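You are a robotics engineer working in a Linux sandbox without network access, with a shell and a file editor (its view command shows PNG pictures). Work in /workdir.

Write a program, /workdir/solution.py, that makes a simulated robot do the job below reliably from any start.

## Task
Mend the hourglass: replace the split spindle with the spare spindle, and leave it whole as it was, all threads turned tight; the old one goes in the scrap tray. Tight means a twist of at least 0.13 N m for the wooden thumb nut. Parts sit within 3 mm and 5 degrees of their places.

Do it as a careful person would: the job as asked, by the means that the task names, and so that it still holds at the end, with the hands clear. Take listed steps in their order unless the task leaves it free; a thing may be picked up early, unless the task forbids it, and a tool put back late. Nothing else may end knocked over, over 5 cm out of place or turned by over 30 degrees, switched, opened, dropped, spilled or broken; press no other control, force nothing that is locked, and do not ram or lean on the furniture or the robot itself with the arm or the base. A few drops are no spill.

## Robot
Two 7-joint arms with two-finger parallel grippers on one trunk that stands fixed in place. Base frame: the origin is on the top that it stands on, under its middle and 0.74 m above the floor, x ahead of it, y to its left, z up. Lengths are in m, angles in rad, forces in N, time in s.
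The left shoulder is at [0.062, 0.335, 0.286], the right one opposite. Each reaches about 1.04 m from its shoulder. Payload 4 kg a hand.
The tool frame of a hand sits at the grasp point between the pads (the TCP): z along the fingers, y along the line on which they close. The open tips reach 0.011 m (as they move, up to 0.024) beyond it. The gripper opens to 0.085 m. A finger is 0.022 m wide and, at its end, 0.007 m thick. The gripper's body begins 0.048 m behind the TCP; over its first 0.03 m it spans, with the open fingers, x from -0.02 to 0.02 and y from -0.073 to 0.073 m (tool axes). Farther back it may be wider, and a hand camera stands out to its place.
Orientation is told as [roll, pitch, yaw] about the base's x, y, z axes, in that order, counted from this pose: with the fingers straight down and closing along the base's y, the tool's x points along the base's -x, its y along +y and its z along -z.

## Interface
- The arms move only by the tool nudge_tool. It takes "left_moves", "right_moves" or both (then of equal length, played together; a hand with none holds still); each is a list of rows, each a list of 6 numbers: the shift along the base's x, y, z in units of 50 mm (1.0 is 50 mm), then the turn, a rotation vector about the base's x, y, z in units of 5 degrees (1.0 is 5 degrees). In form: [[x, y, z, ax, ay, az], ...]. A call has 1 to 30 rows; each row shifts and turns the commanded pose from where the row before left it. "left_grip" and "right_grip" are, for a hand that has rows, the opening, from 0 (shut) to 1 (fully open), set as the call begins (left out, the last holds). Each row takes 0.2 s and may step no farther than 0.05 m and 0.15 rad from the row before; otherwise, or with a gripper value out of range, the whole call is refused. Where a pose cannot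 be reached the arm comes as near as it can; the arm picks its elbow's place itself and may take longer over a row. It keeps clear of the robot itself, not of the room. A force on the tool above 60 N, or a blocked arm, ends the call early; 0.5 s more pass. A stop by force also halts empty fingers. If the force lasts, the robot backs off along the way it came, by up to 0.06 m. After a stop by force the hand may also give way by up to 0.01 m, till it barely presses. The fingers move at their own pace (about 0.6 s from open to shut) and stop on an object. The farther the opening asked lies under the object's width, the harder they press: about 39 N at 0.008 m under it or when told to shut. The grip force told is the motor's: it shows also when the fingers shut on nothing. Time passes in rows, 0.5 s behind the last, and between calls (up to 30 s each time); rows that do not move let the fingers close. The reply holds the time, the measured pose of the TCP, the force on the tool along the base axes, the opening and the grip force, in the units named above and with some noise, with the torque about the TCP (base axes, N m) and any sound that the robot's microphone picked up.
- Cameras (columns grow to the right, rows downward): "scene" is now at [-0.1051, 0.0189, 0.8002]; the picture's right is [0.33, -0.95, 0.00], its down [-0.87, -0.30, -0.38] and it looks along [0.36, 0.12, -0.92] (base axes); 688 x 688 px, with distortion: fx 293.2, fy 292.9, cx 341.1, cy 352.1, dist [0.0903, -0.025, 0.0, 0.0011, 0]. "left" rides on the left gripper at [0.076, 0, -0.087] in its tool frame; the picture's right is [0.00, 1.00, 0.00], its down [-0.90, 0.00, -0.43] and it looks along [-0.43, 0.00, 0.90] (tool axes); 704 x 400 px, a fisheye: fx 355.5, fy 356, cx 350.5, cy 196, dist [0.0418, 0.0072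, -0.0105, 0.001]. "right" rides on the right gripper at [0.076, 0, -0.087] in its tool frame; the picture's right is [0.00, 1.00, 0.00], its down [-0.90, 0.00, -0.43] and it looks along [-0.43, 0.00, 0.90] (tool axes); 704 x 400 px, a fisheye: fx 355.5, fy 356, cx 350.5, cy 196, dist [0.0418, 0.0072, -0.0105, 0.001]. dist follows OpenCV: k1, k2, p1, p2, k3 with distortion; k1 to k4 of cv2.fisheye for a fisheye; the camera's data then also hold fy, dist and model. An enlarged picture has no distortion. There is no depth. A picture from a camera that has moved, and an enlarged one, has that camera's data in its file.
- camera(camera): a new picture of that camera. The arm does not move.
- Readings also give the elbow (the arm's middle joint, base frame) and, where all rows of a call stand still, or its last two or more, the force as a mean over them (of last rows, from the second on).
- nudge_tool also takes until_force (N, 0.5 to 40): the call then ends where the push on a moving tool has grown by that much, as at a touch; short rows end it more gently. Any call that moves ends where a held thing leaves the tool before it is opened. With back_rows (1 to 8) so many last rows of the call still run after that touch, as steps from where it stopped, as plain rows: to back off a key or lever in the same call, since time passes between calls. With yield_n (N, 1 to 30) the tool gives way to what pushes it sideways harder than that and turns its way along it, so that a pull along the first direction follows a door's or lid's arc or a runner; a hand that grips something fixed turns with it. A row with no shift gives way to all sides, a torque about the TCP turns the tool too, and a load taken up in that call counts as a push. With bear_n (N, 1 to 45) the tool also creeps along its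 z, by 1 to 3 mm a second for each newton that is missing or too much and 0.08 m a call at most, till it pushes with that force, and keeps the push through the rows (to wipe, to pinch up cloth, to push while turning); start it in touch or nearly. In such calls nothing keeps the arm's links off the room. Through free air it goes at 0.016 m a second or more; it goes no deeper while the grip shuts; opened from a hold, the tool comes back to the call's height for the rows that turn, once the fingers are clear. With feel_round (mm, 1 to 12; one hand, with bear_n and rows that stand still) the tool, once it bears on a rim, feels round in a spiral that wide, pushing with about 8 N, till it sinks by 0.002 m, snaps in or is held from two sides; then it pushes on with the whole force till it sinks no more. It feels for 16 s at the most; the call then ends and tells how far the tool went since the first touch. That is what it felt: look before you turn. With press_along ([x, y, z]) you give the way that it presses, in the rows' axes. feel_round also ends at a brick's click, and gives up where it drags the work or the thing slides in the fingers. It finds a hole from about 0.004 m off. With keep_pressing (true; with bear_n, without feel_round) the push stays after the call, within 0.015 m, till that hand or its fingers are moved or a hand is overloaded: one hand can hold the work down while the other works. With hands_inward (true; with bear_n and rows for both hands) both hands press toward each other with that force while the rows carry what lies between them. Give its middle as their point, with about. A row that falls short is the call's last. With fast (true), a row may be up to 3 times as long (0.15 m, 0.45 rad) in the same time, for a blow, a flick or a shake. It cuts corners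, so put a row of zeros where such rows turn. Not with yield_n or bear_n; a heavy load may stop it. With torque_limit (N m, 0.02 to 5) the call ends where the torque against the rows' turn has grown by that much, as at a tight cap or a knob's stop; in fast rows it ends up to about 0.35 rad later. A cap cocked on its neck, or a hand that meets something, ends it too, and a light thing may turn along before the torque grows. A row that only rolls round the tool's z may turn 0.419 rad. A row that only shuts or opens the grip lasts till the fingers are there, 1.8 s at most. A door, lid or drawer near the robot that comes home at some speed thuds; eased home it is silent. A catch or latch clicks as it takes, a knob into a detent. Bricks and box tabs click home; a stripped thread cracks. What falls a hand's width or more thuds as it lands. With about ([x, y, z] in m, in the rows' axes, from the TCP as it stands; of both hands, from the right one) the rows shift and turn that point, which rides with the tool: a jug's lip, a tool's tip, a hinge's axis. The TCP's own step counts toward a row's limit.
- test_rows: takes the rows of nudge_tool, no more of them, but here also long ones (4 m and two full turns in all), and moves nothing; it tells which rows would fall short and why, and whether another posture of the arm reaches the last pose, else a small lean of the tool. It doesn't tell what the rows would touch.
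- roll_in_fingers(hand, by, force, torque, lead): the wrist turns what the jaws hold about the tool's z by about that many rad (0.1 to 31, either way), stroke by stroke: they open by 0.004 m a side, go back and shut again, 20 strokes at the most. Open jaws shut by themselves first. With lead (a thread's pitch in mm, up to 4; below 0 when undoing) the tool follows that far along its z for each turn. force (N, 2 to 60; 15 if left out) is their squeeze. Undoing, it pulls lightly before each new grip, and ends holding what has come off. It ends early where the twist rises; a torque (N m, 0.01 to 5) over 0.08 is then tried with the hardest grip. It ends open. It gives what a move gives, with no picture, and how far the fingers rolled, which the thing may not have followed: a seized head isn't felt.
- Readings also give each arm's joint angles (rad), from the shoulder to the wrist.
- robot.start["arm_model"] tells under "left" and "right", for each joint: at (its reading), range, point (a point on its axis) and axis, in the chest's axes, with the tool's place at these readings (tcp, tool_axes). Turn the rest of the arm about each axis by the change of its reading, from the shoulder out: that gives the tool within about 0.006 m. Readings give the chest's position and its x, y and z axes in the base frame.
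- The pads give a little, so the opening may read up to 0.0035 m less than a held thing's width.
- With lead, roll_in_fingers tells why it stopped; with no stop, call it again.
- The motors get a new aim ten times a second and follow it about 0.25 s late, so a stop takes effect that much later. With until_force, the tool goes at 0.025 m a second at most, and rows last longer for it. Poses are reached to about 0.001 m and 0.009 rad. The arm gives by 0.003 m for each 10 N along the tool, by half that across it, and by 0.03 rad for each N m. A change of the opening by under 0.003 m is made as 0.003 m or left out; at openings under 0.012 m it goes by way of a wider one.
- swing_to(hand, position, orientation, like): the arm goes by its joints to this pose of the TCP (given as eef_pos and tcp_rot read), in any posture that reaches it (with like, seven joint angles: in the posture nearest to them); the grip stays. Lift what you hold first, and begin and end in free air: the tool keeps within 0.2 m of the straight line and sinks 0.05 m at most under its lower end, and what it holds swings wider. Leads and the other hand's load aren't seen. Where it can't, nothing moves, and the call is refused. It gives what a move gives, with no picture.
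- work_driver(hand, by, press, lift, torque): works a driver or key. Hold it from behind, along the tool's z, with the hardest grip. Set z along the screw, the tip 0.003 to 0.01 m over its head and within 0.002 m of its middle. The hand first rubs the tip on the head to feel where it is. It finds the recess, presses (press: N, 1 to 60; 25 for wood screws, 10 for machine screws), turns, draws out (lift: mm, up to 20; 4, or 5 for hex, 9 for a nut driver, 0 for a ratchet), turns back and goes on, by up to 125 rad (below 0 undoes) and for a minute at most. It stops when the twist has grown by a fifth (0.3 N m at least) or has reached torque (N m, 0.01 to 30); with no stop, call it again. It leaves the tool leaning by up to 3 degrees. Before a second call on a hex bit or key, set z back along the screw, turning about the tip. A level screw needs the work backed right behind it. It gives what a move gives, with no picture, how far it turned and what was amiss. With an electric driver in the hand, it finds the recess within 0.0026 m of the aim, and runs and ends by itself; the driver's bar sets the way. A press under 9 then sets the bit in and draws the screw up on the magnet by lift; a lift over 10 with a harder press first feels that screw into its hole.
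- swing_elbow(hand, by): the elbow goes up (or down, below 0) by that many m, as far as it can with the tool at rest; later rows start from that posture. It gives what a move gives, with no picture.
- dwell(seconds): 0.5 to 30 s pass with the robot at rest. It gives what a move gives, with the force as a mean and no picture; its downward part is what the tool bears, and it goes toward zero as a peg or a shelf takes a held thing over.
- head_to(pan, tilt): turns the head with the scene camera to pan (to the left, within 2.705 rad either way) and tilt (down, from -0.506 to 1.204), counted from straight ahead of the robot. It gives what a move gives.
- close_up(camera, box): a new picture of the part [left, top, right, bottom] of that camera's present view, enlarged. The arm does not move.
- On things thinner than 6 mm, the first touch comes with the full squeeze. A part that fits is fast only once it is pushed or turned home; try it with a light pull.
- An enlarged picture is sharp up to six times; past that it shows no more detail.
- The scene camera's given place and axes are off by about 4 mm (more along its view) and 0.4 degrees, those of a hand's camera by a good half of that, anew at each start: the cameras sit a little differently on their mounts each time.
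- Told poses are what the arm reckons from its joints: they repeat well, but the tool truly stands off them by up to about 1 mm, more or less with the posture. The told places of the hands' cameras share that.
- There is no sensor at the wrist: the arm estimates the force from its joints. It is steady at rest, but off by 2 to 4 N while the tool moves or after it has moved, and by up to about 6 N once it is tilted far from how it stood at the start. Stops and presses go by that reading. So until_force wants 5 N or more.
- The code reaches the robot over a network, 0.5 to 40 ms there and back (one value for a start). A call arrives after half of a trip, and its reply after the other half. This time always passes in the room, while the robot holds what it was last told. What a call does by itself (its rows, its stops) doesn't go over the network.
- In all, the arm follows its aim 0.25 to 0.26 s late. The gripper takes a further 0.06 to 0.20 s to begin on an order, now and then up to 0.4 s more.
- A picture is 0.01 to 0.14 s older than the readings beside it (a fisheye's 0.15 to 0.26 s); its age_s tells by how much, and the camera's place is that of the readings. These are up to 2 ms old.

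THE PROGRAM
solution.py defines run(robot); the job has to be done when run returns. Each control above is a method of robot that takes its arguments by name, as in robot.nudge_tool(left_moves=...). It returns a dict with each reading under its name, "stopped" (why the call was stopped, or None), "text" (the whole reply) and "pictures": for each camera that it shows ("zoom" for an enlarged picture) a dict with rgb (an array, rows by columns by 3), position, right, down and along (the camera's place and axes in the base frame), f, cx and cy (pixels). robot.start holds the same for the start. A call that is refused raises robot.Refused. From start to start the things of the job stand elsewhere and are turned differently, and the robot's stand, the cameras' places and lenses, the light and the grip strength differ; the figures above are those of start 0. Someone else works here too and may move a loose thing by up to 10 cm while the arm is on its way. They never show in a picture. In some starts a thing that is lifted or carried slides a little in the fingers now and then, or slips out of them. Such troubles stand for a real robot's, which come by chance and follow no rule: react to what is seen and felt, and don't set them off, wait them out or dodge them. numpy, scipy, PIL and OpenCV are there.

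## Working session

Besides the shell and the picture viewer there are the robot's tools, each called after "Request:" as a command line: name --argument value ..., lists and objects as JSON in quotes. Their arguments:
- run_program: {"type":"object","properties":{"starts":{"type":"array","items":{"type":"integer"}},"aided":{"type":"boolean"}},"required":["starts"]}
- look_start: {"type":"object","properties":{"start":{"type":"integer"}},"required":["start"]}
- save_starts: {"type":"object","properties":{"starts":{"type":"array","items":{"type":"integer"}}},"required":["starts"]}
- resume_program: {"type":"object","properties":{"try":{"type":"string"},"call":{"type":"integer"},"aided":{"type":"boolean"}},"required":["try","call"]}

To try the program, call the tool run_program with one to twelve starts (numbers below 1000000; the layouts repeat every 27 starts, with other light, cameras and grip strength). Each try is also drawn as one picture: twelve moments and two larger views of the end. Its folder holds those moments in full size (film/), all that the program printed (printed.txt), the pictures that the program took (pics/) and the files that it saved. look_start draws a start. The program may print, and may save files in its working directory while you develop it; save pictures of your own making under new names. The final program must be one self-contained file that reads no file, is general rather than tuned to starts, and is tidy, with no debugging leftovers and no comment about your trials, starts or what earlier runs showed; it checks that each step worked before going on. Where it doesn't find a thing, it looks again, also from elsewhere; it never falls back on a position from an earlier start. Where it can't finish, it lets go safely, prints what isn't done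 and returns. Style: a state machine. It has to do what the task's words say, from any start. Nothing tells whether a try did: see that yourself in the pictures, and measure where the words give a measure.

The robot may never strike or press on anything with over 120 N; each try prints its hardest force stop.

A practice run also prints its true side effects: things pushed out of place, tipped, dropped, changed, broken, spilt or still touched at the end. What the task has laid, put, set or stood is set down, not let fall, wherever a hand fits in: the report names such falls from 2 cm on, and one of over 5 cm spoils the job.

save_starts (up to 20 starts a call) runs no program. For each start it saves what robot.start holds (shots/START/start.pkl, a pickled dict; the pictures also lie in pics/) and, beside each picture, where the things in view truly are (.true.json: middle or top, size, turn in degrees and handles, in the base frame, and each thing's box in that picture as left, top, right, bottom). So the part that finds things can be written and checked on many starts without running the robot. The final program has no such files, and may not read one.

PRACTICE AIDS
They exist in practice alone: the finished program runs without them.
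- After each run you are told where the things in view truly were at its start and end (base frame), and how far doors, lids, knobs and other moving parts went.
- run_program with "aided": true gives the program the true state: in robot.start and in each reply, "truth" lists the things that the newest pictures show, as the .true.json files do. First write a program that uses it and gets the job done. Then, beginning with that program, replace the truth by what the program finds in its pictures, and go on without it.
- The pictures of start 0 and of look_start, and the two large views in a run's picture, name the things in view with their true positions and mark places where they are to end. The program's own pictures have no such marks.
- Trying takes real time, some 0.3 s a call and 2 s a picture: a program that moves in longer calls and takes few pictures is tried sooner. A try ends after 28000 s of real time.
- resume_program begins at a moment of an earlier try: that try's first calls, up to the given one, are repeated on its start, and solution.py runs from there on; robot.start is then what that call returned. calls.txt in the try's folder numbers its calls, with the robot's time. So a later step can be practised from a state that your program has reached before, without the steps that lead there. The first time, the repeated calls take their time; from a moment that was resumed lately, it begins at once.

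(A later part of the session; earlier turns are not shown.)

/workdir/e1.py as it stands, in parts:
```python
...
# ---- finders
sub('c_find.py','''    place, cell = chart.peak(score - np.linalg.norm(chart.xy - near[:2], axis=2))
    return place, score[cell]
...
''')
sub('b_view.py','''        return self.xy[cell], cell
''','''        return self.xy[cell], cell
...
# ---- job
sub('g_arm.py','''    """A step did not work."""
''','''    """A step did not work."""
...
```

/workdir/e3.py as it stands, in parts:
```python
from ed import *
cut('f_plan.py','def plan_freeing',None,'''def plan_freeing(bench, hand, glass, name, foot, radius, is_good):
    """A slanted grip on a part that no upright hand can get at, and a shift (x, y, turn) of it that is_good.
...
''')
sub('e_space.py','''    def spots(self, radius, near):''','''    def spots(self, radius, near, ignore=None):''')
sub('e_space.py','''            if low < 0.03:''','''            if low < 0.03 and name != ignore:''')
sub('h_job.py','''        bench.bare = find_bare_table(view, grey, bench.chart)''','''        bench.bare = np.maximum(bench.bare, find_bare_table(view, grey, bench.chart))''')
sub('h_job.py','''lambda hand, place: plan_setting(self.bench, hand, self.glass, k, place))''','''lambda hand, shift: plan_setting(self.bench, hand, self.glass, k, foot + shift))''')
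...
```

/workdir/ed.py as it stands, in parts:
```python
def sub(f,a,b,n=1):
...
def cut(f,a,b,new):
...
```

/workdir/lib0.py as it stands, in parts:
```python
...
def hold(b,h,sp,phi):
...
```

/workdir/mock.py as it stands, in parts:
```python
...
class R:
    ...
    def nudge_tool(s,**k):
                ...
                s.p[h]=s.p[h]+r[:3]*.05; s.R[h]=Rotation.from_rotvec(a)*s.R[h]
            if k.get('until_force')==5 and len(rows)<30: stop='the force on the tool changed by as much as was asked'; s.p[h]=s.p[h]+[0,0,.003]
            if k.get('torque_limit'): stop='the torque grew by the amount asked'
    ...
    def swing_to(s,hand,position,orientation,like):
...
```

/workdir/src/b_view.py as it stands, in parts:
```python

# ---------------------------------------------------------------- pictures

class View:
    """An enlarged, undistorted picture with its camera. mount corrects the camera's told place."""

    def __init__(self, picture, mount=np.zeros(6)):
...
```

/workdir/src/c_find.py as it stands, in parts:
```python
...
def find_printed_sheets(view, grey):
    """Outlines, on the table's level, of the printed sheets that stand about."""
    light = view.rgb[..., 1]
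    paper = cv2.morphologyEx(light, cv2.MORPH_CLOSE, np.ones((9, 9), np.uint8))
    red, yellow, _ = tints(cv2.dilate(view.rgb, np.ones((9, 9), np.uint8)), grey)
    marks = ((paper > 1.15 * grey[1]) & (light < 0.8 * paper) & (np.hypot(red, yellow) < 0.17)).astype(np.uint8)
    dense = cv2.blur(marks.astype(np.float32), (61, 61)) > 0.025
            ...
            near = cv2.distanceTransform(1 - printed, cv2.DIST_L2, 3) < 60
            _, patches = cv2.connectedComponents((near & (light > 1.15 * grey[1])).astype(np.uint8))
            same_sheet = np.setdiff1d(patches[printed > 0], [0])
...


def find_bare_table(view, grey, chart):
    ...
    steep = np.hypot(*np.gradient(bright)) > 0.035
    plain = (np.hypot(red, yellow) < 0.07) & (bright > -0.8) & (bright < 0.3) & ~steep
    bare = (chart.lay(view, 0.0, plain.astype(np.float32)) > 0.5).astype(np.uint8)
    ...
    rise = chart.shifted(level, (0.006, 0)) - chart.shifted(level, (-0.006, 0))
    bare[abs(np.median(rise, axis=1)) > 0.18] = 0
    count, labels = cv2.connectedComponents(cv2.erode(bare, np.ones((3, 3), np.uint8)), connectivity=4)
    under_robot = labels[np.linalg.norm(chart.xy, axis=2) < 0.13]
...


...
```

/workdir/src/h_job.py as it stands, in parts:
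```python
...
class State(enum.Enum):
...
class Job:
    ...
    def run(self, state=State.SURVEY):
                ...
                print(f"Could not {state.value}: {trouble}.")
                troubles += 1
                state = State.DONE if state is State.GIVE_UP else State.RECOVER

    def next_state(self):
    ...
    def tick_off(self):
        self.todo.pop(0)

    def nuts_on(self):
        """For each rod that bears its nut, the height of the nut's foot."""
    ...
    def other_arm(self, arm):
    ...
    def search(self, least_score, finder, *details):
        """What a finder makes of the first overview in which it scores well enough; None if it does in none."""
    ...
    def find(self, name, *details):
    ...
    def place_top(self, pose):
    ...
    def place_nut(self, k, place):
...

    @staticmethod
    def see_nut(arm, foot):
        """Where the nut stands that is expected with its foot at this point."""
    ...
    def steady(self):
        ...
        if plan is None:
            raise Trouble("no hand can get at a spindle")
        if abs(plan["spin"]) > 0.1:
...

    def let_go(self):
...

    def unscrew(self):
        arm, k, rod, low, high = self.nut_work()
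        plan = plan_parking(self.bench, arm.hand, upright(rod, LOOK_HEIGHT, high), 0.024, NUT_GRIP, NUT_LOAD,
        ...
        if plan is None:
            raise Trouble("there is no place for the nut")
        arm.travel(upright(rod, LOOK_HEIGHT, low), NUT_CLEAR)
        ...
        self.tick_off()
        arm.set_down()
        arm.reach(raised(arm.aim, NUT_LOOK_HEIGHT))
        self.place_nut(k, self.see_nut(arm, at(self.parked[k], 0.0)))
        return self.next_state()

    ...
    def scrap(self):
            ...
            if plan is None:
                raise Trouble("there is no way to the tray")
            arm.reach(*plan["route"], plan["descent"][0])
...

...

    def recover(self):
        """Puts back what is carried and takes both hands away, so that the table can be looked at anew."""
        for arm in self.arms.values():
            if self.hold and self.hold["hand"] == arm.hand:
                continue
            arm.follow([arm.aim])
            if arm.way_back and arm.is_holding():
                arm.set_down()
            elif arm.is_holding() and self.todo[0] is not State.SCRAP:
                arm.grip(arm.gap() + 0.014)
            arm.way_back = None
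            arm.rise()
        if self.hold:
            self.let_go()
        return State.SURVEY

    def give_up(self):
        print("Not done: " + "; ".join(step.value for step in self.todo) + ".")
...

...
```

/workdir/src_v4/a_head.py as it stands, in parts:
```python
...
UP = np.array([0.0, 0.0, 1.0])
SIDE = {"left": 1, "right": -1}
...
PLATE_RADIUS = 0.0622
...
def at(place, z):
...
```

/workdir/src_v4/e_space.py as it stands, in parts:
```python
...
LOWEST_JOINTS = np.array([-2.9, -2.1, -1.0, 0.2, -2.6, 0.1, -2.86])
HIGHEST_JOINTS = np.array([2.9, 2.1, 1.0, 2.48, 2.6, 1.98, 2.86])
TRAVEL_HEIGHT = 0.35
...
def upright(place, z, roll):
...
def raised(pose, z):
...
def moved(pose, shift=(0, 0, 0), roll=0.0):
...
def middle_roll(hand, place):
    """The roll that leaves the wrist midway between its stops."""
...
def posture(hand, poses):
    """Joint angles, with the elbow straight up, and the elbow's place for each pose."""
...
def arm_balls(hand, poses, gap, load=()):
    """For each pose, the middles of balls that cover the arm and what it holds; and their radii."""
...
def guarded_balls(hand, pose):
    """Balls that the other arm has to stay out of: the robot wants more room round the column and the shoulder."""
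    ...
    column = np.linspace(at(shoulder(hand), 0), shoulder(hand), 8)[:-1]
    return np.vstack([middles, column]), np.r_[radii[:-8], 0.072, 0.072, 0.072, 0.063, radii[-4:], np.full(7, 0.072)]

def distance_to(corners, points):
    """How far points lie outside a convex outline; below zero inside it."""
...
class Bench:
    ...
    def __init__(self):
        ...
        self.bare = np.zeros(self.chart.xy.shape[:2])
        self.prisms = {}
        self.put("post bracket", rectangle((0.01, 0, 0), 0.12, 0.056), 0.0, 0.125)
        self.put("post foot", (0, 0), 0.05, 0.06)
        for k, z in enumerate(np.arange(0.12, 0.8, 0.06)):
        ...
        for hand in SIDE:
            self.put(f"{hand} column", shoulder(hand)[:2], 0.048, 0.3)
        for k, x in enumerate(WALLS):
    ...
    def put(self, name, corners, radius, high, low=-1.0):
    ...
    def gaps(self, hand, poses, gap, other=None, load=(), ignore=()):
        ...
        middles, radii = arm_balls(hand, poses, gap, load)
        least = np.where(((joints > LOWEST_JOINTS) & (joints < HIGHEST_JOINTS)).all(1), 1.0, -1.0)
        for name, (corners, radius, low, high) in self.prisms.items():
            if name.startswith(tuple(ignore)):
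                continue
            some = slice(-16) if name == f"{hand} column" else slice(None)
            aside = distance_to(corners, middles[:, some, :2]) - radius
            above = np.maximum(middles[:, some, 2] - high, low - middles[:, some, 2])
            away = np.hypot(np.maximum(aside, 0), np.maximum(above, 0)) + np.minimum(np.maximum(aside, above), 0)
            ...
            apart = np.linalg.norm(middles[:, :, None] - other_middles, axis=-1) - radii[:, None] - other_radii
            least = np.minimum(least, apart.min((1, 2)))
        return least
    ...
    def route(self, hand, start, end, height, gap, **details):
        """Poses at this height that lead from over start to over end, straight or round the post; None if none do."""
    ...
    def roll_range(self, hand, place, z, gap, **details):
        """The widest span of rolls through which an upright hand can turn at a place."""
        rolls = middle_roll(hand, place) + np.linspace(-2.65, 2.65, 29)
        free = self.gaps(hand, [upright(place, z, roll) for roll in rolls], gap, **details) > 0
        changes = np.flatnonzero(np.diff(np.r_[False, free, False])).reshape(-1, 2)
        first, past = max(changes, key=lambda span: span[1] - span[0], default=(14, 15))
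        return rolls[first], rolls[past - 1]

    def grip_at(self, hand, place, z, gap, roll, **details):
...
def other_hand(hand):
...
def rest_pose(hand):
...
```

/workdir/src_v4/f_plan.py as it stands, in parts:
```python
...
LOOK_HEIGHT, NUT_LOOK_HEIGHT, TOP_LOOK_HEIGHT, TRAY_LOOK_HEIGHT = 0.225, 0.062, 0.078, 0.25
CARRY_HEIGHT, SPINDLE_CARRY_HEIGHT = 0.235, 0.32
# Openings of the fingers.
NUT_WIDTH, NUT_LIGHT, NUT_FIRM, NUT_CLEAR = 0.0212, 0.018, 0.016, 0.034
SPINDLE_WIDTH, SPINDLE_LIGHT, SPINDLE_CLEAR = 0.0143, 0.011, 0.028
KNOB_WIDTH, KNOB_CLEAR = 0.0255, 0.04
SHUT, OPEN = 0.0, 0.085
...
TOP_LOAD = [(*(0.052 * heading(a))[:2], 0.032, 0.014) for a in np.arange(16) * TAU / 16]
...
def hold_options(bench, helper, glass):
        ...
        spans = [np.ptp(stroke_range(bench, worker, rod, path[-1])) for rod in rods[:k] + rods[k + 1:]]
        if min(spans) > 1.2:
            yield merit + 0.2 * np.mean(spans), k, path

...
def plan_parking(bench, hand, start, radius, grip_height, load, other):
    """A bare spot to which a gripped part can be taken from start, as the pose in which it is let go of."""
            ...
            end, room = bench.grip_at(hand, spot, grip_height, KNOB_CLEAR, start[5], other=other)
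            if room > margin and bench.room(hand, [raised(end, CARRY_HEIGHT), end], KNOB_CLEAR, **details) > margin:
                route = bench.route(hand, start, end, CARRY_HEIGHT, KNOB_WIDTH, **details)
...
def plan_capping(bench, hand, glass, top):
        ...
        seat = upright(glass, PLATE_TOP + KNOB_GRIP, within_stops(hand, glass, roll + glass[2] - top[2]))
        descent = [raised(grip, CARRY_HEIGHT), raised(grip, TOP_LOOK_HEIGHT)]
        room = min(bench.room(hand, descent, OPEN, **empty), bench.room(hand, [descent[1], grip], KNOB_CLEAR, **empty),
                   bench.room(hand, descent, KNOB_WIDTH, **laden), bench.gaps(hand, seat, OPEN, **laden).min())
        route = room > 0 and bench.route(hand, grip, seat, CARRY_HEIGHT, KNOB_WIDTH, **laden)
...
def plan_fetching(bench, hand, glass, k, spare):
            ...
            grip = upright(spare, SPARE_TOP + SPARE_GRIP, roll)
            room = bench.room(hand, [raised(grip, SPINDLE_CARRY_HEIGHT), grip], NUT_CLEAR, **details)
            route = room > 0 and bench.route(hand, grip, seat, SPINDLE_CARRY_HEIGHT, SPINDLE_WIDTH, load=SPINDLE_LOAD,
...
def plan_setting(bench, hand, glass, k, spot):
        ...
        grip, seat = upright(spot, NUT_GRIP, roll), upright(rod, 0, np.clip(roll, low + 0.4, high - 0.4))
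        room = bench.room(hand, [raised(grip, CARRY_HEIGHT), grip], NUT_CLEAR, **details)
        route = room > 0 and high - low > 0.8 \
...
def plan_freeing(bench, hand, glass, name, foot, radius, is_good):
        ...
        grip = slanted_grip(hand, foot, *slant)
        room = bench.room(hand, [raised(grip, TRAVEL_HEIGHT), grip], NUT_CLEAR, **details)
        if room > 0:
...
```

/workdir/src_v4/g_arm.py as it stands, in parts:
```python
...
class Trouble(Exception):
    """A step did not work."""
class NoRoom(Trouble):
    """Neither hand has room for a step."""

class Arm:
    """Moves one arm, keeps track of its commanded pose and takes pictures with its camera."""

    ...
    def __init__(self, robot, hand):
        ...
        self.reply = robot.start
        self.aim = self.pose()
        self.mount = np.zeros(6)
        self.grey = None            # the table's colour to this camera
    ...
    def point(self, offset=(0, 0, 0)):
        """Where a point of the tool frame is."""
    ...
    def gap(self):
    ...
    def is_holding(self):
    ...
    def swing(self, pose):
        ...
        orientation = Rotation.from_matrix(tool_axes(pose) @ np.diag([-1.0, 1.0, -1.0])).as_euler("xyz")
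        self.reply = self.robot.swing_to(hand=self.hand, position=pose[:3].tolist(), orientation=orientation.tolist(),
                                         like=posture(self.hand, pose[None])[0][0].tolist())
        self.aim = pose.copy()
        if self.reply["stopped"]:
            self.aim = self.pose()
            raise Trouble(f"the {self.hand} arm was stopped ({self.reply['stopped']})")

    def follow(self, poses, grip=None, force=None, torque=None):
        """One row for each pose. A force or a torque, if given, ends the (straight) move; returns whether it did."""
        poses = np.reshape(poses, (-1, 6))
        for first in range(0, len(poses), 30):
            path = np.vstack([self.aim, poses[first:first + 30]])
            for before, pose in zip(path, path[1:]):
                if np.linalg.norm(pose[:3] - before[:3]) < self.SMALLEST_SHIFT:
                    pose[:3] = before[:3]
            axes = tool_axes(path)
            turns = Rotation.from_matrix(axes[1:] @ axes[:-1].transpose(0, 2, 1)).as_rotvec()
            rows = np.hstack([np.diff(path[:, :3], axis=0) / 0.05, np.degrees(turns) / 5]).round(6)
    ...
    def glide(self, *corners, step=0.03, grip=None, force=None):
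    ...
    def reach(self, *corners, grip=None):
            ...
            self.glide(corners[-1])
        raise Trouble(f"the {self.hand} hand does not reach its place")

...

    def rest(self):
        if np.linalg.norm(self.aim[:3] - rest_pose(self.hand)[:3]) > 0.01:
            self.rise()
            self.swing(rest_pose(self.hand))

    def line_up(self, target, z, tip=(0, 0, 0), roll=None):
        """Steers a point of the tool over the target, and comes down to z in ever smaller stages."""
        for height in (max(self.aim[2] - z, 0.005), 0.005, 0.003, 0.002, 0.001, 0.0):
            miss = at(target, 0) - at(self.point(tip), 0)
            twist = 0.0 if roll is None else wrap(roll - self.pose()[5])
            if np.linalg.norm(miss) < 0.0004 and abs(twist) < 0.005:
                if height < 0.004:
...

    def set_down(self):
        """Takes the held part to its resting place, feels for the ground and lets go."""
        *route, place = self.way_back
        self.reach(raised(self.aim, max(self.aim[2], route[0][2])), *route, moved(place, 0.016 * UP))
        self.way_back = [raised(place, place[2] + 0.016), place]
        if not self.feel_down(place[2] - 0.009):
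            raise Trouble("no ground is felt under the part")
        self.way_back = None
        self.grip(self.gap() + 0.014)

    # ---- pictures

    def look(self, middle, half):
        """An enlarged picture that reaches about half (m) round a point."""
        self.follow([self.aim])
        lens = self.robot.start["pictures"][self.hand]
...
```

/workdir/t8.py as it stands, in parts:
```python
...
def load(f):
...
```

```bash
cd /workdir; export OMP_NUM_THREADS=1; cat > t25.py <<'E'
from t8 import *
import re,collections
D=sum([pickle.load(open(f,'rb')) for f in glob.glob('runs/022_*/self.pkl')],[])
print(collections.Counter(re.sub(r'[\d.]+','',d['text'][d['text'].find('('):][:50]) for d in D).most_common(8)); print(D[3]['text'][:400])
names=['body%d'%i for i in range(5)]+['palm','cam','cam2']+['tip']*4+['f1','f2','f3']+['tip']*4+['f1','f2','f3']+['fore%d'%i for i in range(8)]+['up%d'%i for i in range(8)]+['col']*7
rows=[]
for d in D:
    m=re.search(r'\(row (\d+): ([^;]*);',d['text']); P=d['path']; h=d['hand']
    mid,rad=arm_balls(h,P,OPEN); om,orad=guarded_balls(other_hand(h),d['other'])
    A=np.linalg.norm(mid[:,:,None]-om,axis=-1)-rad[:,None]-orad; g=A.min((1,2))
    if m:
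        r=int(m.group(1)); i,j=np.unravel_index(A[r].argmin(),A[r].shape)
        rows.append((d['trial']<2,'short',round(g[r-1]*1000),round(g[r]*1000),names[i],names[j],m.group(2)[-22:],len(P)-r))
    else:
        r=g.argmin(); i,j=np.unravel_index(A[r].argmin(),A[r].shape); rows.append((d['trial']<2,'ok',0,round(g[r]*1000),names[i],names[j],'',0))
for rest in (True,False):
    S=[r for r in rows if r[0]==rest and r[1]=='short']; print(rest,len(S),'short; gap at first short row, percentiles',np.percentile([r[3] for r in S],[5,25,50,75,90,95,99]))
    print(' ok gaps',np.percentile([r[3] for r in rows if r[0]==rest and r[1]=='ok'],[1,5,25,50]))
    G=collections.defaultdict(list)
    for r in S: G[r[4],r[5],r[6]].append(r[3])
    for k,v in sorted(G.items(),key=lambda kv:-max(kv[1]))[:22]: print('  ',k,sorted(v)[::-1][:10])
E
python3 t25.py
```

```text
[('h', 726), ('(row : the arm would meet the other arm; short b', 75), ('(row : the arm would meet the other arm; short by', 9), ("(row : the arm would meet the robot's body; shor", 2)]
every row is in reach
True 16 short; gap at first short row, percentiles [-46.   -38.   -35.5  -29.25 -24.   -19.75 -14.35]
 ok gaps [-41.85 -28.7   -8.     0.  ]
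   ('f2', 'up0', 'uld meet the other arm') [-13]
   ('fore0', 'cam', 'uld meet the other arm') [-22, -27, -32, -34, -35, -36]
   ('body3', 'cam', 'uld meet the other arm') [-26, -30, -46]
   ('body4', 'cam', 'uld meet the other arm') [-36, -36, -38, -38, -42]
   ('cam', 'up3', 'uld meet the other arm') [-46]
False 70 short; gap at first short row, percentiles [-50.1  -38.75 -30.   -20.    -8.    -3.35  17.68]
 ok gaps [-57. -48. -27. -11.]
   ('tip', 'body0', 'uld meet the other arm') [37, -32, -35]
   ('f2', 'body3', 'uld meet the other arm') [9, -19]
   ('body0', 'body4', 'uld meet the other arm') [4]
   ('f2', 'f3', 'uld meet the other arm') [-2]
   ('cam', 'up2', 'uld meet the other arm') [-5]
   ('body3', 'fore5', 'uld meet the other arm') [-6]
   ('f3', 'fore0', 'uld meet the other arm') [-8]
   ('body3', 'fore6', 'uld meet the other arm') [-8]
   ('cam', 'fore4', 'uld meet the other arm') [-11]
   ('tip', 'f2', 'uld meet the other arm') [-11]
   ('f2', 'up2', " meet the robot's body") [-12]
   ('f2', 'up3', 'uld meet the other arm') [-13]
   ('cam', 'body1', 'uld meet the other arm') [-14, -30, -32, -42, -44, -46, -46]
   ('cam', 'body0', 'uld meet the other arm') [-17, -52, -53]
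   ('f3', 'body2', 'uld meet the other arm') [-18]
   ('f1', 'body2', 'uld meet the other arm') [-19]
   ('cam', 'body3', 'uld meet the other arm') [-20, -32, -40]
   ('f2', 'body2', 'uld meet the other arm') [-20, -22, -24, -30]
   ('cam', 'fore2', 'uld meet the other arm') [-22]
   ('f2', 'body1', 'uld meet the other arm') [-22, -23, -23, -24, -26, -26, -33]
   ('f3', 'body1', 'uld meet the other arm') [-22, -28, -34]
   ('tip', 'body1', 'uld meet the other arm') [-23, -25, -25, -33]
```

```bash
cd /workdir; cat t12.py; echo ------; cat t13.py
```

```text
exec(open('t8.py').read().split("if __name__")[0])
import time
rng=np.random.default_rng(0)
def free_places(B,name,near,radius,n):
    out=[]
    for _ in range(3000):
        p=near[:2]+heading(rng.uniform(0,TAU))[:2]*rng.uniform(.04,.1)
        c=np.round((p-B.chart.origin)/B.chart.step).astype(int)
        if (c<0).any() or (c>=B.bare.shape).any(): continue
        nearglass=np.linalg.norm(p-G[:2])<.16
        if B.bare[tuple(c)]<radius and not (nearglass and p[0]<G[0]+.1 and radius<.03): continue
        if all(distance_to(c_,p[None])[0]-r>radius for nm,(c_,r,lo,hi) in B.prisms.items() if lo<.03 and nm!=name): out.append(p)
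        if len(out)==n: break
    return out
for L in sys.argv[1:]:
    res=[]; t0=time.time()
    for f in sorted(glob.glob(f'/tmp/mock/{L}/ck*SET_NUT.pkl')):
        d,B=load(f); J=d['job']; G=J['glass']; k=min(J['parked'])
        for p in free_places(B,f'nut {k}',J['parked'][k],.017,5):
            B.put(f'nut {k}',p,.022,.022)
            if any(plan_setting(B,h,G,k,p) for h in SIDE): res.append('.'); continue
            pl=best_of(plan_freeing(B,h,G,f'nut {k}',at(p,0),.014,lambda h,q:plan_setting(B,h,G,k,p+q[:2])) for h in SIDE)
            res.append('f%d'%(np.linalg.norm(pl['grip'][3:5])*100) if pl else 'X(%d,%d d%d)'%(*(p*1000),np.linalg.norm(p-G[:2])*1000))
    d,B=load(sorted(glob.glob(f'/tmp/mock/{L}/ck*FIT_TOP.pkl'))[0]); J=d['job']; G=J['glass']; res.append(' | ')
    for p in free_places(B,'top',J['top'],.064,5):
        top=np.array([*p,J['top'][2]+rng.uniform(-1,1)]); B.put('top',p,PLATE_RADIUS,.031)
        res.append('.' if any(plan_capping(B,h,G,top) for h in SIDE) else 'F%d'%(np.linalg.norm(pl['grip'][3:5])*100) if (pl:=best_of(plan_freeing(B,h,G,'top',at(p,.015),PLATE_RADIUS,lambda h,q:plan_capping(B,h,G,top+q)) for h in SIDE)) else 'X(%d,%d d%d)'%(*(p*1000),np.linalg.norm(p-G[:2])*1000))
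    print(L,''.join(res),'%ds'%(time.time()-t0),flush=True)
------
exec(open('t8.py').read().split("if __name__")[0])
import collections
for L,x,y in [(19,-146,-213),(26,-107,-247),(23,84,198),(2,0,-219),(0,178,-261),(4,173,255),(6,70,197)]:
    d,B=load(sorted(glob.glob(f'/tmp/mock/{L}/ck*FIT_TOP.pkl'))[0]); J=d['job']; p=np.array([x,y])/1000; G=J['glass']; print(L,x,y,'was',J['top'].round(3),'glass',G.round(3))
    B.put('top',p,PLATE_RADIUS,.031); foot=at(p,.015); radius=PLATE_RADIUS
    for h in SIDE:
        det=dict(other=rest_pose(other_hand(h)),ignore=['top']); options=[]
        for toward,lean,side in itertools.product(np.arange(18)*TAU/18,(.2,.35,.5,.7),(0,np.pi)):
            g=slanted_grip(h,foot,toward,lean,side); r=B.room(h,[raised(g,.35),g],KNOB_CLEAR,**det)
            if r>0: options.append((min(r,.02)-.02*lean,g))
        C=collections.Counter(); S=B.spots(radius+.012,foot)
        for merit,grip in sorted(options,key=lambda o:-o[0])[:2]:
            rim=[foot+radius*heading(a)-grip[:3] for a in np.arange(16)*TAU/16]; load_=np.column_stack([rim@tool_axes(grip),np.full(16,.012)])
            for place in S[::3]:
                end=moved(grip,at(place,0)-at(foot,0)); route=[raised(grip,CARRY_HEIGHT),raised(end,CARRY_HEIGHT)]
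                if B.grip_at(h,place,grip[2],OPEN,grip[5],**det)[1]<=.006: C['up']+=1
                elif B.room(h,[raised(end,.35),end],KNOB_CLEAR,**det)<=.003: C['end '+why(B,h,[raised(end,.35),end],KNOB_CLEAR,**det)[:8]]+=1
                elif B.room(h,[*route,raised(end,.09)],KNOB_WIDTH,load=load_,**det)<=0: C['route '+why(B,h,[*route,raised(end,.09)],KNOB_WIDTH,load=load_,**det)[:8]]+=1
                else: C['cap']+=1
        print('  ',h,len(options),len(S),dict(C))
```

```bash
cd /workdir; export OMP_NUM_THREADS=1; cat >> t22.py <<'E'
names=['body%d'%i for i in range(5)]+['palm','cam','cam2']+['tip']*4+['f1','f2','f3']+['tip']*4+['f1','f2','f3']+['fore%d'%i for i in range(8)]+['up%d'%i for i in range(8)]+['col']*7
for z in (.3,.276,.26,.225):
    P=upright(g,z,-1.2)[None]; mid,rad=arm_balls('left',P,OPEN); om,orad=guarded_balls('right',ready)
    A=(np.linalg.norm(mid[:,:,None]-om,axis=-1)-rad[:,None]-orad)[0]
    print(z,[(names[i],names[j],round(A[i,j]*1000)) for i,j in zip(*np.unravel_index(np.argsort(A,axis=None)[:5],A.shape))])
E
python3 t22.py | tail -4; sed -i 's/if m:$/if m and len(P)-int(m.group(1))>=18: continue\n    if m:/' t25.py; python3 t25.py | sed -n 10,22p
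```

```text
0.3 [('cam', 'up2', 17), ('cam', 'up1', 22), ('cam2', 'up2', 39), ('cam', 'up3', 48), ('f3', 'up2', 51)]
0.276 [('cam', 'up1', 12), ('cam', 'up2', 17), ('cam', 'up0', 35), ('cam2', 'up2', 37), ('cam2', 'up1', 41)]
0.26 [('cam', 'up1', 8), ('cam', 'up2', 20), ('cam', 'up0', 26), ('cam2', 'up1', 36), ('cam2', 'up2', 38)]
0.225 [('cam', 'up1', 7), ('cam', 'up0', 11), ('cam', 'col', 29), ('cam2', 'up1', 32), ('cam', 'up2', 33)]
False 68 short; gap at first short row, percentiles [-5.030e+01 -3.925e+01 -3.000e+01 -2.150e+01 -1.100e+01 -6.700e+00
 -2.000e-02]
 ok gaps [-57. -48. -27. -11.]
   ('body0', 'body4', 'uld meet the other arm') [4]
   ('f2', 'f3', 'uld meet the other arm') [-2]
   ('cam', 'up2', 'uld meet the other arm') [-5]
   ('body3', 'fore5', 'uld meet the other arm') [-6]
   ('f3', 'fore0', 'uld meet the other arm') [-8]
   ('body3', 'fore6', 'uld meet the other arm') [-8]
   ('cam', 'fore4', 'uld meet the other arm') [-11]
   ('tip', 'f2', 'uld meet the other arm') [-11]
   ('f2', 'up2', " meet the robot's body") [-12]
   ('f2', 'up3', 'uld meet the other arm') [-13]
```

```bash
cd /workdir; cat > t26.py <<'E'
import glob,re,collections
Z=collections.defaultdict(list)
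for f in sorted(glob.glob('runs/01[78]_*/log.txt')+glob.glob('runs/020_*/log.txt')):
    if '114' in f: continue
    for l in open(f):
        if l.startswith('=='): st=l.split()[1]
        m=re.search(r'\[[-\d.]+, [-\d.]+, ([-\d.]+)\].*until_force=(\d+)( STOP)?',l)
        if m: Z[st,m.group(2),bool(m.group(3))].append(float(m.group(1)))
for k,v in sorted(Z.items()): print(k,len(v),sorted(collections.Counter(round(x) for x in v).items()))
E
python3 t26.py
```

```text
('fit_spare', '10', False) 15 [(155, 15)]
('fit_spare', '12', False) 15 [(140, 10), (141, 5)]
('fit_spare', '5', False) 15 [(270, 14), (271, 1)]
('fit_spare', '5', True) 15 [(137, 2), (138, 1), (139, 12)]
('fit_top', '12', False) 23 [(61, 3), (62, 20)]
('fit_top', '12', True) 1 [(57, 1)]
('fit_top', '5', False) 20 [(195, 7), (196, 13)]
('fit_top', '5', True) 21 [(188, 11), (189, 9), (211, 1)]
('free_nut', '12', False) 6 [(49, 4), (50, 2)]
('free_nut', '5', True) 6 [(28, 1), (29, 4), (30, 1)]
('free_top', '12', False) 6 [(63, 2), (64, 4)]
('free_top', '5', True) 6 [(43, 4), (44, 2)]
('lift_top', '12', False) 21 [(218, 14), (219, 7)]
('lift_top', '5', True) 21 [(40, 1), (41, 15), (42, 5)]
('pull_split', '12', False) 42 [(306, 11), (307, 10), (321, 11), (322, 10)]
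('screw_on', '12', False) 6 [(47, 6)]
('screw_on', '5', True) 6 [(193, 4), (194, 2)]
('set_nut', '12', False) 48 [(47, 28), (48, 20)]
('set_nut', '5', False) 8 [(193, 1), (194, 7)]
('set_nut', '5', True) 44 [(193, 7), (194, 30), (195, 1), (196, 5), (197, 1)]
('steady', '8', False) 82 [(81, 6), (82, 1), (83, 55), (84, 11), (85, 9)]
('survey', '10', False) 6 [(154, 1), (155, 5)]
('survey', '12', False) 6 [(140, 6)]
('survey', '5', False) 6 [(270, 6)]
('survey', '5', True) 6 [(138, 2), (139, 4)]
('unscrew', '12', False) 65 [(206, 1), (207, 51), (208, 13)]
('unscrew', '5', True) 65 [(25, 1), (26, 42), (27, 22)]
```

```bash
cd /workdir; export OMP_NUM_THREADS=1; cat > e7.py <<'E'
from ed import *
# table edge
sub('c_find.py','plain = (np.hypot(red, yellow) < 0.07) & (bright > -0.8) & (bright < 0.3) & ~steep',
 'plain = (np.hypot(red, yellow) < 0.07) & (bright > -0.8) & (bright < 0.3) & ~steep & (view.rgb.min(2) < WHITE)')
sub('c_find.py','''    bare[abs(np.median(rise, axis=1)) > 0.18] = 0
''','''    table_edges = abs(np.median(rise, axis=1)) > 0.1
    bare[table_edges] = 0
''')
sub('c_find.py','''    light = view.rgb[..., 1]
''','''    light, pale = view.rgb[..., 1], min(1.15 * grey[1], WHITE)
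''')
sub('c_find.py','(paper > 1.15 * grey[1])','(paper > pale)')
sub('c_find.py','(light > 1.15 * grey[1])','(light > pale)')
sub('b_view.py','''# ---------------------------------------------------------------- pictures
''','''# ---------------------------------------------------------------- pictures

WHITE = 248                 # an overexposed pixel

''')
# guard and caution
sub('e_space.py','''    return np.vstack([middles, column]), np.r_[radii[:-8], 0.072, 0.072, 0.072, 0.063, radii[-4:], np.full(7, 0.072)]''',
'''    upper_arm = [0.08, 0.088, 0.08, 0.068, 0.06, 0.055, 0.055, 0.055]
    return np.vstack([middles, column]), np.r_[radii[:-8], upper_arm, np.full(7, 0.072)]''')
sub('e_space.py','''        self.prisms = {}
        self.put("post bracket"''','''        self.prisms = {}
        self.caution = 0.0          # further room to be left round the robot's own parts
        self.put("post bracket"''')
sub('e_space.py','''self.put(f"{hand} column"''','''self.put(f"column {hand}"''')
sub('e_space.py','''        least = np.where(((joints > LOWEST_JOINTS) & (joints < HIGHEST_JOINTS)).all(1), 1.0, -1.0)
''','''        least = np.where(np.minimum(joints - LOWEST_JOINTS, HIGHEST_JOINTS - joints).min(1) > 3 * self.caution, 1.0, -1.0)
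''')
sub('e_space.py','''            some = slice(-16) if name == f"{hand} column" else slice(None)
            aside = distance_to(corners, middles[:, some, :2]) - radius
''','''            some = slice(-16) if name == f"column {hand}" else slice(None)
            radius += max(self.caution, 0) * name.startswith(("post", "column"))
            aside = distance_to(corners, middles[:, some, :2]) - radius
''')
sub('e_space.py','apart.min((1, 2)))','apart.min((1, 2)) - self.caution)')
sub('e_space.py','''        """The widest span of rolls through which an upright hand can turn at a place."""
        rolls = middle_roll(hand, place) + np.linspace(-2.65, 2.65, 29)
        free = self.gaps(hand, [upright(place, z, roll) for roll in rolls], gap, **details) > 0
        changes = np.flatnonzero(np.diff(np.r_[False, free, False])).reshape(-1, 2)
        first, past = max(changes, key=lambda span: span[1] - span[0], default=(14, 15))
        return rolls[first], rolls[past - 1]
''','''        """The widest span of rolls through which an upright hand can turn at a place; if wide, with room to spare."""
        rolls = middle_roll(hand, place) + np.linspace(-2.65, 2.65, 29)
        gaps = self.gaps(hand, [upright(place, z, roll) for roll in rolls], gap, **details)
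        for margin in (0.008, 0.0):
            changes = np.flatnonzero(np.diff(np.r_[False, gaps > margin, False])).reshape(-1, 2)
            first, past = max(changes, key=lambda span: span[1] - span[0], default=(14, 15))
            if past - first > 12:
                break
        return rolls[first], rolls[past - 1]
''')
# plans check the whole descent
sub('f_plan.py','descent = [raised(grip, CARRY_HEIGHT), raised(grip, TOP_LOOK_HEIGHT)]\n        room = min(bench.room(hand, descent, OPEN, **empty), bench.room(hand, [descent[1], grip], KNOB_CLEAR, **empty),\n                   bench.room(hand, descent, KNOB_WIDTH, **laden), bench.gaps(hand, seat, OPEN, **laden).min())',
'''outlook = raised(grip, TOP_LOOK_HEIGHT)
        room = min(bench.room(hand, [raised(grip, TRAVEL_HEIGHT), outlook], OPEN, **empty),
                   bench.room(hand, [outlook, grip], KNOB_CLEAR, **empty),
                   bench.room(hand, [outlook, raised(grip, CARRY_HEIGHT)], KNOB_WIDTH, **laden),
                   bench.gaps(hand, seat, OPEN, **laden).min())''')
sub('f_plan.py','bench.room(hand, [raised(grip, SPINDLE_CARRY_HEIGHT), grip], NUT_CLEAR','bench.room(hand, [raised(grip, TRAVEL_HEIGHT), grip], NUT_CLEAR')
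sub('f_plan.py','bench.room(hand, [raised(grip, CARRY_HEIGHT), grip], NUT_CLEAR','bench.room(hand, [raised(grip, TRAVEL_HEIGHT), grip], NUT_CLEAR')
sub('f_plan.py','bench.room(hand, [raised(end, CARRY_HEIGHT), end], KNOB_CLEAR, **details) > margin','bench.room(hand, [raised(end, TRAVEL_HEIGHT), end], KNOB_CLEAR, **details) > margin')
sub('f_plan.py','0.0212, 0.018, 0.016, 0.034','0.0212, 0.018, 0.0148, 0.034')
sub('f_plan.py','''        if min(spans) > 1.2:
''','''        outlook = bench.roll_range(worker, glass, LOOK_HEIGHT, OPEN, other=path[1], ignore=["hourglass"])
        if min(spans) > 1.2 and np.ptp(outlook) > 0.3:
''')
# arm
sub('g_arm.py','''class Arm:
''','''class Blocked(Trouble):
    """An arm did not get to where its plan had room for it."""


class Arm:
''')
cut('g_arm.py','        self.reply = self.robot.swing_to(','    def follow(','''        try:
            self.reply = self.robot.swing_to(hand=self.hand, position=pose[:3].tolist(), orientation=orientation.tolist(),
                                             like=posture(self.hand, pose[None])[0][0].tolist())
        except self.robot.Refused:
            raise Blocked(f"the {self.hand} arm finds no way") from None
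        self.aim = pose.copy()
        self.check_move()

    def check_move(self):
        """After a stop, or where the arm fell short, the robot goes on from where the hand is."""
        miss = abs(self.pose() - self.aim)
        if self.reply["stopped"] or miss[:3].max() > 0.012 or miss[3:].max() > 0.2:
            self.aim = self.pose()
        if self.reply["stopped"]:
            raise Trouble(f"the {self.hand} arm was stopped ({self.reply['stopped']})")

''')
sub('g_arm.py','''            if self.reply["stopped"]:
                self.aim = self.pose()
                raise Trouble(f"the {self.hand} arm was stopped ({self.reply['stopped']})")
        return False''','''            self.check_move()
        return False''')
sub('g_arm.py','''        raise Trouble(f"the {self.hand} hand does not reach its place")''','''        self.aim = self.pose()
        raise Blocked(f"the {self.hand} hand does not reach its place")''')
cut('g_arm.py','    def rest(self):','    def line_up(','''    def rest(self):
        pose = rest_pose(self.hand)
        if np.linalg.norm(self.aim[:3] - pose[:3]) > 0.01:
            self.rise()
            try:
                self.swing(pose)
            except Blocked:
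                self.glide(moved(self.aim, (0, 0.15 * SIDE[self.hand], 0)))
                self.swing(pose)

''')
cut('g_arm.py','    def set_down(self):','    # ---- pictures','''    def set_down(self):
        """Takes the held part to its resting place and feels for the ground; lets go and returns True if it is there."""
        *route, place = self.way_back
        self.reach(raised(self.aim, max(self.aim[2], route[0][2])), *route, moved(place, 0.016 * UP))
        self.way_back = [moved(place, 0.016 * UP), place]
        self.feel_down(place[2] - 0.009)
        if self.point()[2] > place[2] + 0.003:
            self.feel_down(place[2] - 0.009)
        if self.point()[2] < place[2] - 0.005:
            return False
        self.way_back = None
        self.grip(self.gap() + 0.014)
        return True

''')
# job
sub('h_job.py','''                troubles += 1
''','''                troubles += 1
                self.bench.caution += {Blocked: 0.012, NoRoom: -0.008}.get(type(trouble), 0.0)
''')
sub('h_job.py','''        self.todo.pop(0)
''','''        self.todo.pop(0)
        self.bench.caution = 0.0
''')
sub('h_job.py','raise Trouble("no hand can get at a spindle")','raise NoRoom("no hand can get at a spindle")')
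sub('h_job.py','raise Trouble("there is no place for the nut")','raise NoRoom("there is no place for the nut")')
sub('h_job.py','raise Trouble("there is no way to the tray")','raise NoRoom("there is no way to the tray")')
sub('h_job.py','''    def unscrew(self):
''','''    def put_down(self, arm):
        """Sets down what an arm carries; where no ground is felt, on another bare spot."""
        while not arm.set_down():
            self.bench.put(f"void {len(self.bench.prisms)}", arm.aim[:2], 0.06, -0.02)
            plan = plan_parking(self.bench, arm.hand, upright(arm.aim, CARRY_HEIGHT, arm.aim[5]), PLATE_RADIUS,
                                arm.way_back[-1][2], TOP_LOAD, self.other_arm(arm).aim)
            if plan is None:
                raise NoRoom("no ground is found for the part")
            arm.way_back = [*plan["route"], plan["end"]]

    def unscrew(self):
''')
sub('h_job.py','''        arm.set_down()
        arm.reach(raised(arm.aim, NUT_LOOK_HEIGHT))
        self.place_nut(k, self.see_nut(arm, at(self.parked[k], 0.0)))''','''        self.put_down(arm)
        arm.reach(raised(arm.aim, NUT_LOOK_HEIGHT))
        self.place_nut(k, self.see_nut(arm, at(arm.aim, 0.0)))''')
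sub('h_job.py','''        arm.set_down()
        arm.reach(raised(arm.aim, TOP_LOOK_HEIGHT))''','''        self.put_down(arm)
        self.place_top(self.top + (arm.aim - place)[[0, 1, 5]])
        arm.reach(raised(arm.aim, TOP_LOOK_HEIGHT))''')
sub('h_job.py','''    @staticmethod
    def shift_part(arm, plan''','''    def shift_part(self, arm, plan''')
sub('h_job.py','''        arm.set_down()
        arm.rise()''','''        self.put_down(arm)
        arm.rise()''')
cut('h_job.py','    def recover(self):','    def give_up(','''    def recover(self):
        """Puts back what is carried and takes the hands away, the one that moved last first."""
        for arm in sorted(self.arms.values(), key=lambda arm: -arm.reply["time_s"]):
            if self.hold and self.hold["hand"] == arm.hand:
                continue
            arm.follow([arm.aim])
            if arm.way_back and arm.is_holding():
                self.put_down(arm)
            elif arm.is_holding() and self.todo[0] is not State.SCRAP:
                arm.grip(arm.gap() + 0.014)
            arm.way_back = None
            arm.rest()
        if self.hold:
            self.let_go()
        return State.SURVEY

''')
E
python3 e7.py && ./build.sh dev && sed -i 's/s.p\[h\]+\[0,0,.003\]/s.p[h]+[0,0,.008]/' mock.py && time ./allmock.sh 0 1 2 3 4 5 6 7 8 9 10 11 12 13 14 15 16 17 18 19 20 21 23 26
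```

```text
2010 solution.py
Could not fit the spare spindle: the part does not go on.
Not done: fit the spare spindle; put the top back; set a nut on its rod; set a nut on its rod; set a nut on its rod; screw a nut tight; screw a nut tight; screw a nut tight; turn the hourglass back to how it stood; check the hourglass.
1 [Hl m1.4 spin0 01] [Hl m0.8 spin120 2] [Hl m1.2 spin0 2] liL-3 liR6 puL61 pu- fe- feR18 fe- feR18 fe- feR18 fe- feR18 fe- feR18 fe- feR18 fe- feR18 22s
Could not fit the spare spindle: the part does not go on.
Not done: fit the spare spindle; put the top back; set a nut on its rod; set a nut on its rod; set a nut on its rod; screw a nut tight; screw a nut tight; screw a nut tight; turn the hourglass back to how it stood; check the hourglass.
0 [Hr m1.8 spin0 12] [Hl m1.8 spin0 0] liL-70 liR-146 pu- puR66 feL19 fe- feL19 fe- feL19 fe- feL19 fe- feL19 fe- feL19 fe- feL19 fe- 22s
Could not fit the spare spindle: the part does not go on.
Not done: fit the spare spindle; put the top back; set a nut on its rod; set a nut on its rod; set a nut on its rod; screw a nut tight; screw a nut tight; screw a nut tight; turn the hourglass back to how it stood; check the hourglass.
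3 [Hl m0.4 spin40 01] [Hl m0.8 spin0 01] [Hl m0.4 spin120 2] [Hl m0.8 spin0 2] liL-35 liR0 puL68 pu- fe- feR19 fe- feR19 fe- feR19 fe- feR19 fe- feR19 fe- feR19 fe- feR19 26s
Could not fit the spare spindle: the part does not go on.
Not done: fit the spare spindle; put the top back; set a nut on its rod; set a nut on its rod; set a nut on its rod; screw a nut tight; screw a nut tight; screw a nut tight; turn the hourglass back to how it stood; check the hourglass.
2 [Hl m1.7 spin0 02] [Hr m1.6 spin0 1] liL13 liR-232 puL75 puR75 feL19 fe- feL19 fe- feL19 fe- feL19 fe- feL19 fe- feL19 fe- feL19 fe- 36s
Could not fit the spare spindle: the part does not go on.
Not done: fit the spare spindle; put the top back; set a nut on its rod; set a nut on its rod; set a nut on its rod; screw a nut tight; screw a nut tight; screw a nut tight; turn the hourglass back to how it stood; check the hourglass.
4 [Hl m1.8 spin0 01] [Hl m1.1 spin120 2] [Hl m1.5 spin0 2] li- liR15 puL74 pu- fe- fe- fe- feR-2 fe- feR-2 fe- feR-2 fe- feR-2 fe- feR-2 fe- feR-2 27s
Could not fit the spare spindle: the part does not go on.
Not done: fit the spare spindle; put the top back; set a nut on its rod; set a nut on its rod; set a nut on its rod; screw a nut tight; screw a nut tight; screw a nut tight; turn the hourglass back to how it stood; check the hourglass.
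5 [Hl m1.9 spin0 02] [Hr m1.9 spin0 1] liL-69 liR-142 puL74 puR74 fe- fe- fe- fe- feL5 fe- feL5 fe- feL5 fe- feL5 fe- feL5 fe- 28s
Could not fit the spare spindle: the part does not go on.
Not done: fit the spare spindle; put the top back; set a nut on its rod; set a nut on its rod; set a nut on its rod; screw a nut tight; screw a nut tight; screw a nut tight; turn the hourglass back to how it stood; check the hourglass.
6 [Hl m1.3 spin-20 02] [Hl m1.7 spin0 02] [Hr m1.4 spin0 1] liL-165 liR-202 puL67 pu- feL2 fe- feL2 fe- feL2 fe- feL2 fe- feL2 fe- feL2 fe- feL2 fe- 29s
Could not fit the spare spindle: the part does not go on.
Not done: fit the spare spindle; put the top back; set a nut on its rod; set a nut on its rod; set a nut on its rod; screw a nut tight; screw a nut tight; screw a nut tight; turn the hourglass back to how it stood; check the hourglass.
7 [Hl m1.8 spin0 01] [Hl m1.2 spin120 2] [Hl m1.6 spin0 2] liL0 liR5 puL72 pu- fe- feR19 fe- feR19 fe- feR19 fe- feR19 fe- feR19 fe- feR19 fe- feR19 29s
Could not fit the spare spindle: the part does not go on.
Not done: fit the spare spindle; put the top back; set a nut on its rod; set a nut on its rod; set a nut on its rod; screw a nut tight; screw a nut tight; screw a nut tight; turn the hourglass back to how it stood; check the hourglass.
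8 [Hl m1.5 spin0 01] [Hl m0.9 spin120 2] [Hl m1.3 spin0 2] liL-24 liR19 puL75 pu- fe- fe- fe- feR1 fe- feR1 fe- feR1 fe- feR1 fe- feR1 fe- feR1 26s
Could not fit the spare spindle: the part does not go on.
Not done: fit the spare spindle; put the top back; set a nut on its rod; set a nut on its rod; set a nut on its rod; screw a nut tight; screw a nut tight; screw a nut tight; turn the hourglass back to how it stood; check the hourglass.
9 [Hl m1.9 spin0 01] [Hr m1.2 spin0 2] liL-14 liR-14 puL70 pu- fe- feR19 fe- feR19 fe- feR19 fe- feR19 fe- feR19 fe- feR19 fe- feR19 23s
Could not fit the spare spindle: the part does not go on.
Not done: fit the spare spindle; put the top back; set a nut on its rod; set a nut on its rod; set a nut on its rod; screw a nut tight; screw a nut tight; screw a nut tight; turn the hourglass back to how it stood; check the hourglass.
10 [Hl m1.7 spin0 01] [Hr m1.7 spin0 2] liL-13 liR-13 puL71 pu- fe- feR19 fe- feR19 fe- feR19 fe- feR19 fe- feR19 fe- feR19 fe- feR19 22s
Could not fit the spare spindle: the part does not go on.
Not done: fit the spare spindle; put the top back; set a nut on its rod; set a nut on its rod; set a nut on its rod; screw a nut tight; screw a nut tight; screw a nut tight; turn the hourglass back to how it stood; check the hourglass.
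11 [Hl m1.7 spin0 12] [Hl m1.1 spin120 0] [Hl m1.5 spin0 0] liL-89 liR-204 pu- puR63 feL19 fe- feL19 fe- feL19 fe- feL19 fe- feL19 fe- feL19 fe- feL19 fe- 26s
Could not fit the spare spindle: the part does not go on.
Not done: fit the spare spindle; put the top back; set a nut on its rod; set a nut on its rod; set a nut on its rod; screw a nut tight; screw a nut tight; screw a nut tight; turn the hourglass back to how it stood; check the hourglass.
12 [Hl m1.9 spin0 01] [Hr m1.4 spin0 2] liL-59 liR-55 puL72 pu- fe- feR19 fe- feR19 fe- feR19 fe- feR19 fe- feR19 fe- feR19 fe- feR19 24s
Could not fit the spare spindle: the part does not go on.
Not done: fit the spare spindle; put the top back; set a nut on its rod; set a nut on its rod; set a nut on its rod; screw a nut tight; screw a nut tight; screw a nut tight; turn the hourglass back to how it stood; check the hourglass.
13 [Hl m1.8 spin0 12] [Hr m1.5 spin0 0] liL-18 liR-90 pu- puR75 feL19 feR19 feL19 feR19 feL19 feR19 feL19 feR19 feL19 feR19 feL19 feR19 feL19 feR19 34s
Could not fit the spare spindle: the part does not go on.
Not done: fit the spare spindle; put the top back; set a nut on its rod; set a nut on its rod; set a nut on its rod; screw a nut tight; screw a nut tight; screw a nut tight; turn the hourglass back to how it stood; check the hourglass.
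14 [Hl m1.7 spin0 01] [Hl m1.1 spin120 2] [Hl m1.5 spin0 2] liL9 liR15 puL65 pu- fe- feR19 fe- feR19 fe- feR19 fe- feR19 fe- feR19 fe- feR19 fe- feR19 23s
Could not fit the spare spindle: the part does not go on.
Not done: fit the spare spindle; put the top back; set a nut on its rod; set a nut on its rod; set a nut on its rod; screw a nut tight; screw a nut tight; screw a nut tight; turn the hourglass back to how it stood; check the hourglass.
15 [Hl m1.9 spin0 01] [Hl m1.3 spin120 2] [Hl m1.7 spin0 2] liL8 liR33 puL74 pu- fe- fe- fe- feR1 fe- feR1 fe- feR1 fe- feR1 fe- feR1 fe- feR1 25s
Could not fit the spare spindle: the part does not go on.
Not done: fit the spare spindle; put the top back; set a nut on its rod; set a nut on its rod; set a nut on its rod; screw a nut tight; screw a nut tight; screw a nut tight; turn the hourglass back to how it stood; check the hourglass.
16 [Hr m1.8 spin0 12] [Hl m1.7 spin0 0] liL-50 liR-228 pu- puR63 feL19 fe- feL19 fe- feL19 fe- feL19 fe- feL19 fe- feL19 fe- feL19 fe- 28s
Could not fit the spare spindle: the part does not go on.
Not done: fit the spare spindle; put the top back; set a nut on its rod; set a nut on its rod; set a nut on its rod; screw a nut tight; screw a nut tight; screw a nut tight; turn the hourglass back to how it stood; check the hourglass.
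18 [Hr m0.3 spin20 01] [Hr m0.7 spin0 01] [Hr m0.3 spin120 2] [Hr m0.7 spin0 2] liL-29 liR-198 puL75 puR75 feL19 fe- feL19 fe- feL19 fe- feL19 fe- feL19 fe- feL19 fe- feL19 fe- 19s
Could not fit the spare spindle: the part does not go on.
Not done: fit the spare spindle; put the top back; set a nut on its rod; set a nut on its rod; set a nut on its rod; screw a nut tight; screw a nut tight; screw a nut tight; turn the hourglass back to how it stood; check the hourglass.
17 [Hl m1.6 spin0 01] [Hl m1.0 spin120 2] [Hl m1.4 spin0 2] liL-13 liR4 puL69 pu- fe- feR19 fe- feR19 fe- feR19 fe- feR19 fe- feR19 fe- feR19 fe- feR19 25s
Could not fit the spare spindle: the part does not go on.
Not done: fit the spare spindle; put the top back; set a nut on its rod; set a nut on its rod; set a nut on its rod; screw a nut tight; screw a nut tight; screw a nut tight; turn the hourglass back to how it stood; check the hourglass.
20 [Hl m1.9 spin0 01] [Hl m1.3 spin120 2] [Hl m1.7 spin0 2] liL-48 liR-48 puL75 pu- fe- fe- fe- feR-1 fe- feR-1 fe- feR-1 fe- feR-1 fe- feR-1 fe- feR-1 25s
Could not fit the spare spindle: the part does not go on.
Not done: fit the spare spindle; put the top back; set a nut on its rod; set a nut on its rod; set a nut on its rod; screw a nut tight; screw a nut tight; screw a nut tight; turn the hourglass back to how it stood; check the hourglass.
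19 [Hr m1.7 spin0 12] [Hr m1.1 spin120 0] [Hr m1.5 spin0 0] li- liR-232 pu- puR74 fe- fe- feL0 fe- feL0 fe- feL0 fe- feL0 fe- feL0 fe- feL0 fe- 40s
Could not fit the spare spindle: the part does not go on.
Not done: fit the spare spindle; put the top back; set a nut on its rod; set a nut on its rod; set a nut on its rod; screw a nut tight; screw a nut tight; screw a nut tight; turn the hourglass back to how it stood; check the hourglass.
21 [Hl m0.8 spin20 02] [Hl m1.2 spin0 02] [Hr m1.0 spin0 1] liL-88 liR11 puL74 pu- fe- fe- fe- feR-1 fe- feR-1 fe- feR-1 fe- feR-1 fe- feR-1 fe- feR-1 26s
Could not fit the spare spindle: the part does not go on.
Not done: fit the spare spindle; put the top back; set a nut on its rod; set a nut on its rod; set a nut on its rod; screw a nut tight; screw a nut tight; screw a nut tight; turn the hourglass back to how it stood; check the hourglass.
26 [Hl m1.8 spin0 12] [Hl m1.2 spin120 0] [Hl m1.6 spin0 0] li- liR-184 pu- puR75 fe- fe- feL0 fe- feL0 fe- feL0 fe- feL0 fe- feL0 fe- feL0 fe- 34s
Could not fit the spare spindle: the part does not go on.
Not done: fit the spare spindle; put the top back; set a nut on its rod; set a nut on its rod; set a nut on its rod; screw a nut tight; screw a nut tight; screw a nut tight; turn the hourglass back to how it stood; check the hourglass.
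23 [Hl m1.7 spin0 12] [Hr m0.6 spin120 0] [Hr m1.0 spin0 0] li- liR-191 puL75 puR75 fe- fe- fe- fe- feL3 fe- feL3 fe- feL3 fe- feL3 fe- feL3 fe- 49s
real	5m43.387s
user	11m6.642s
sys	0m7.579s
```

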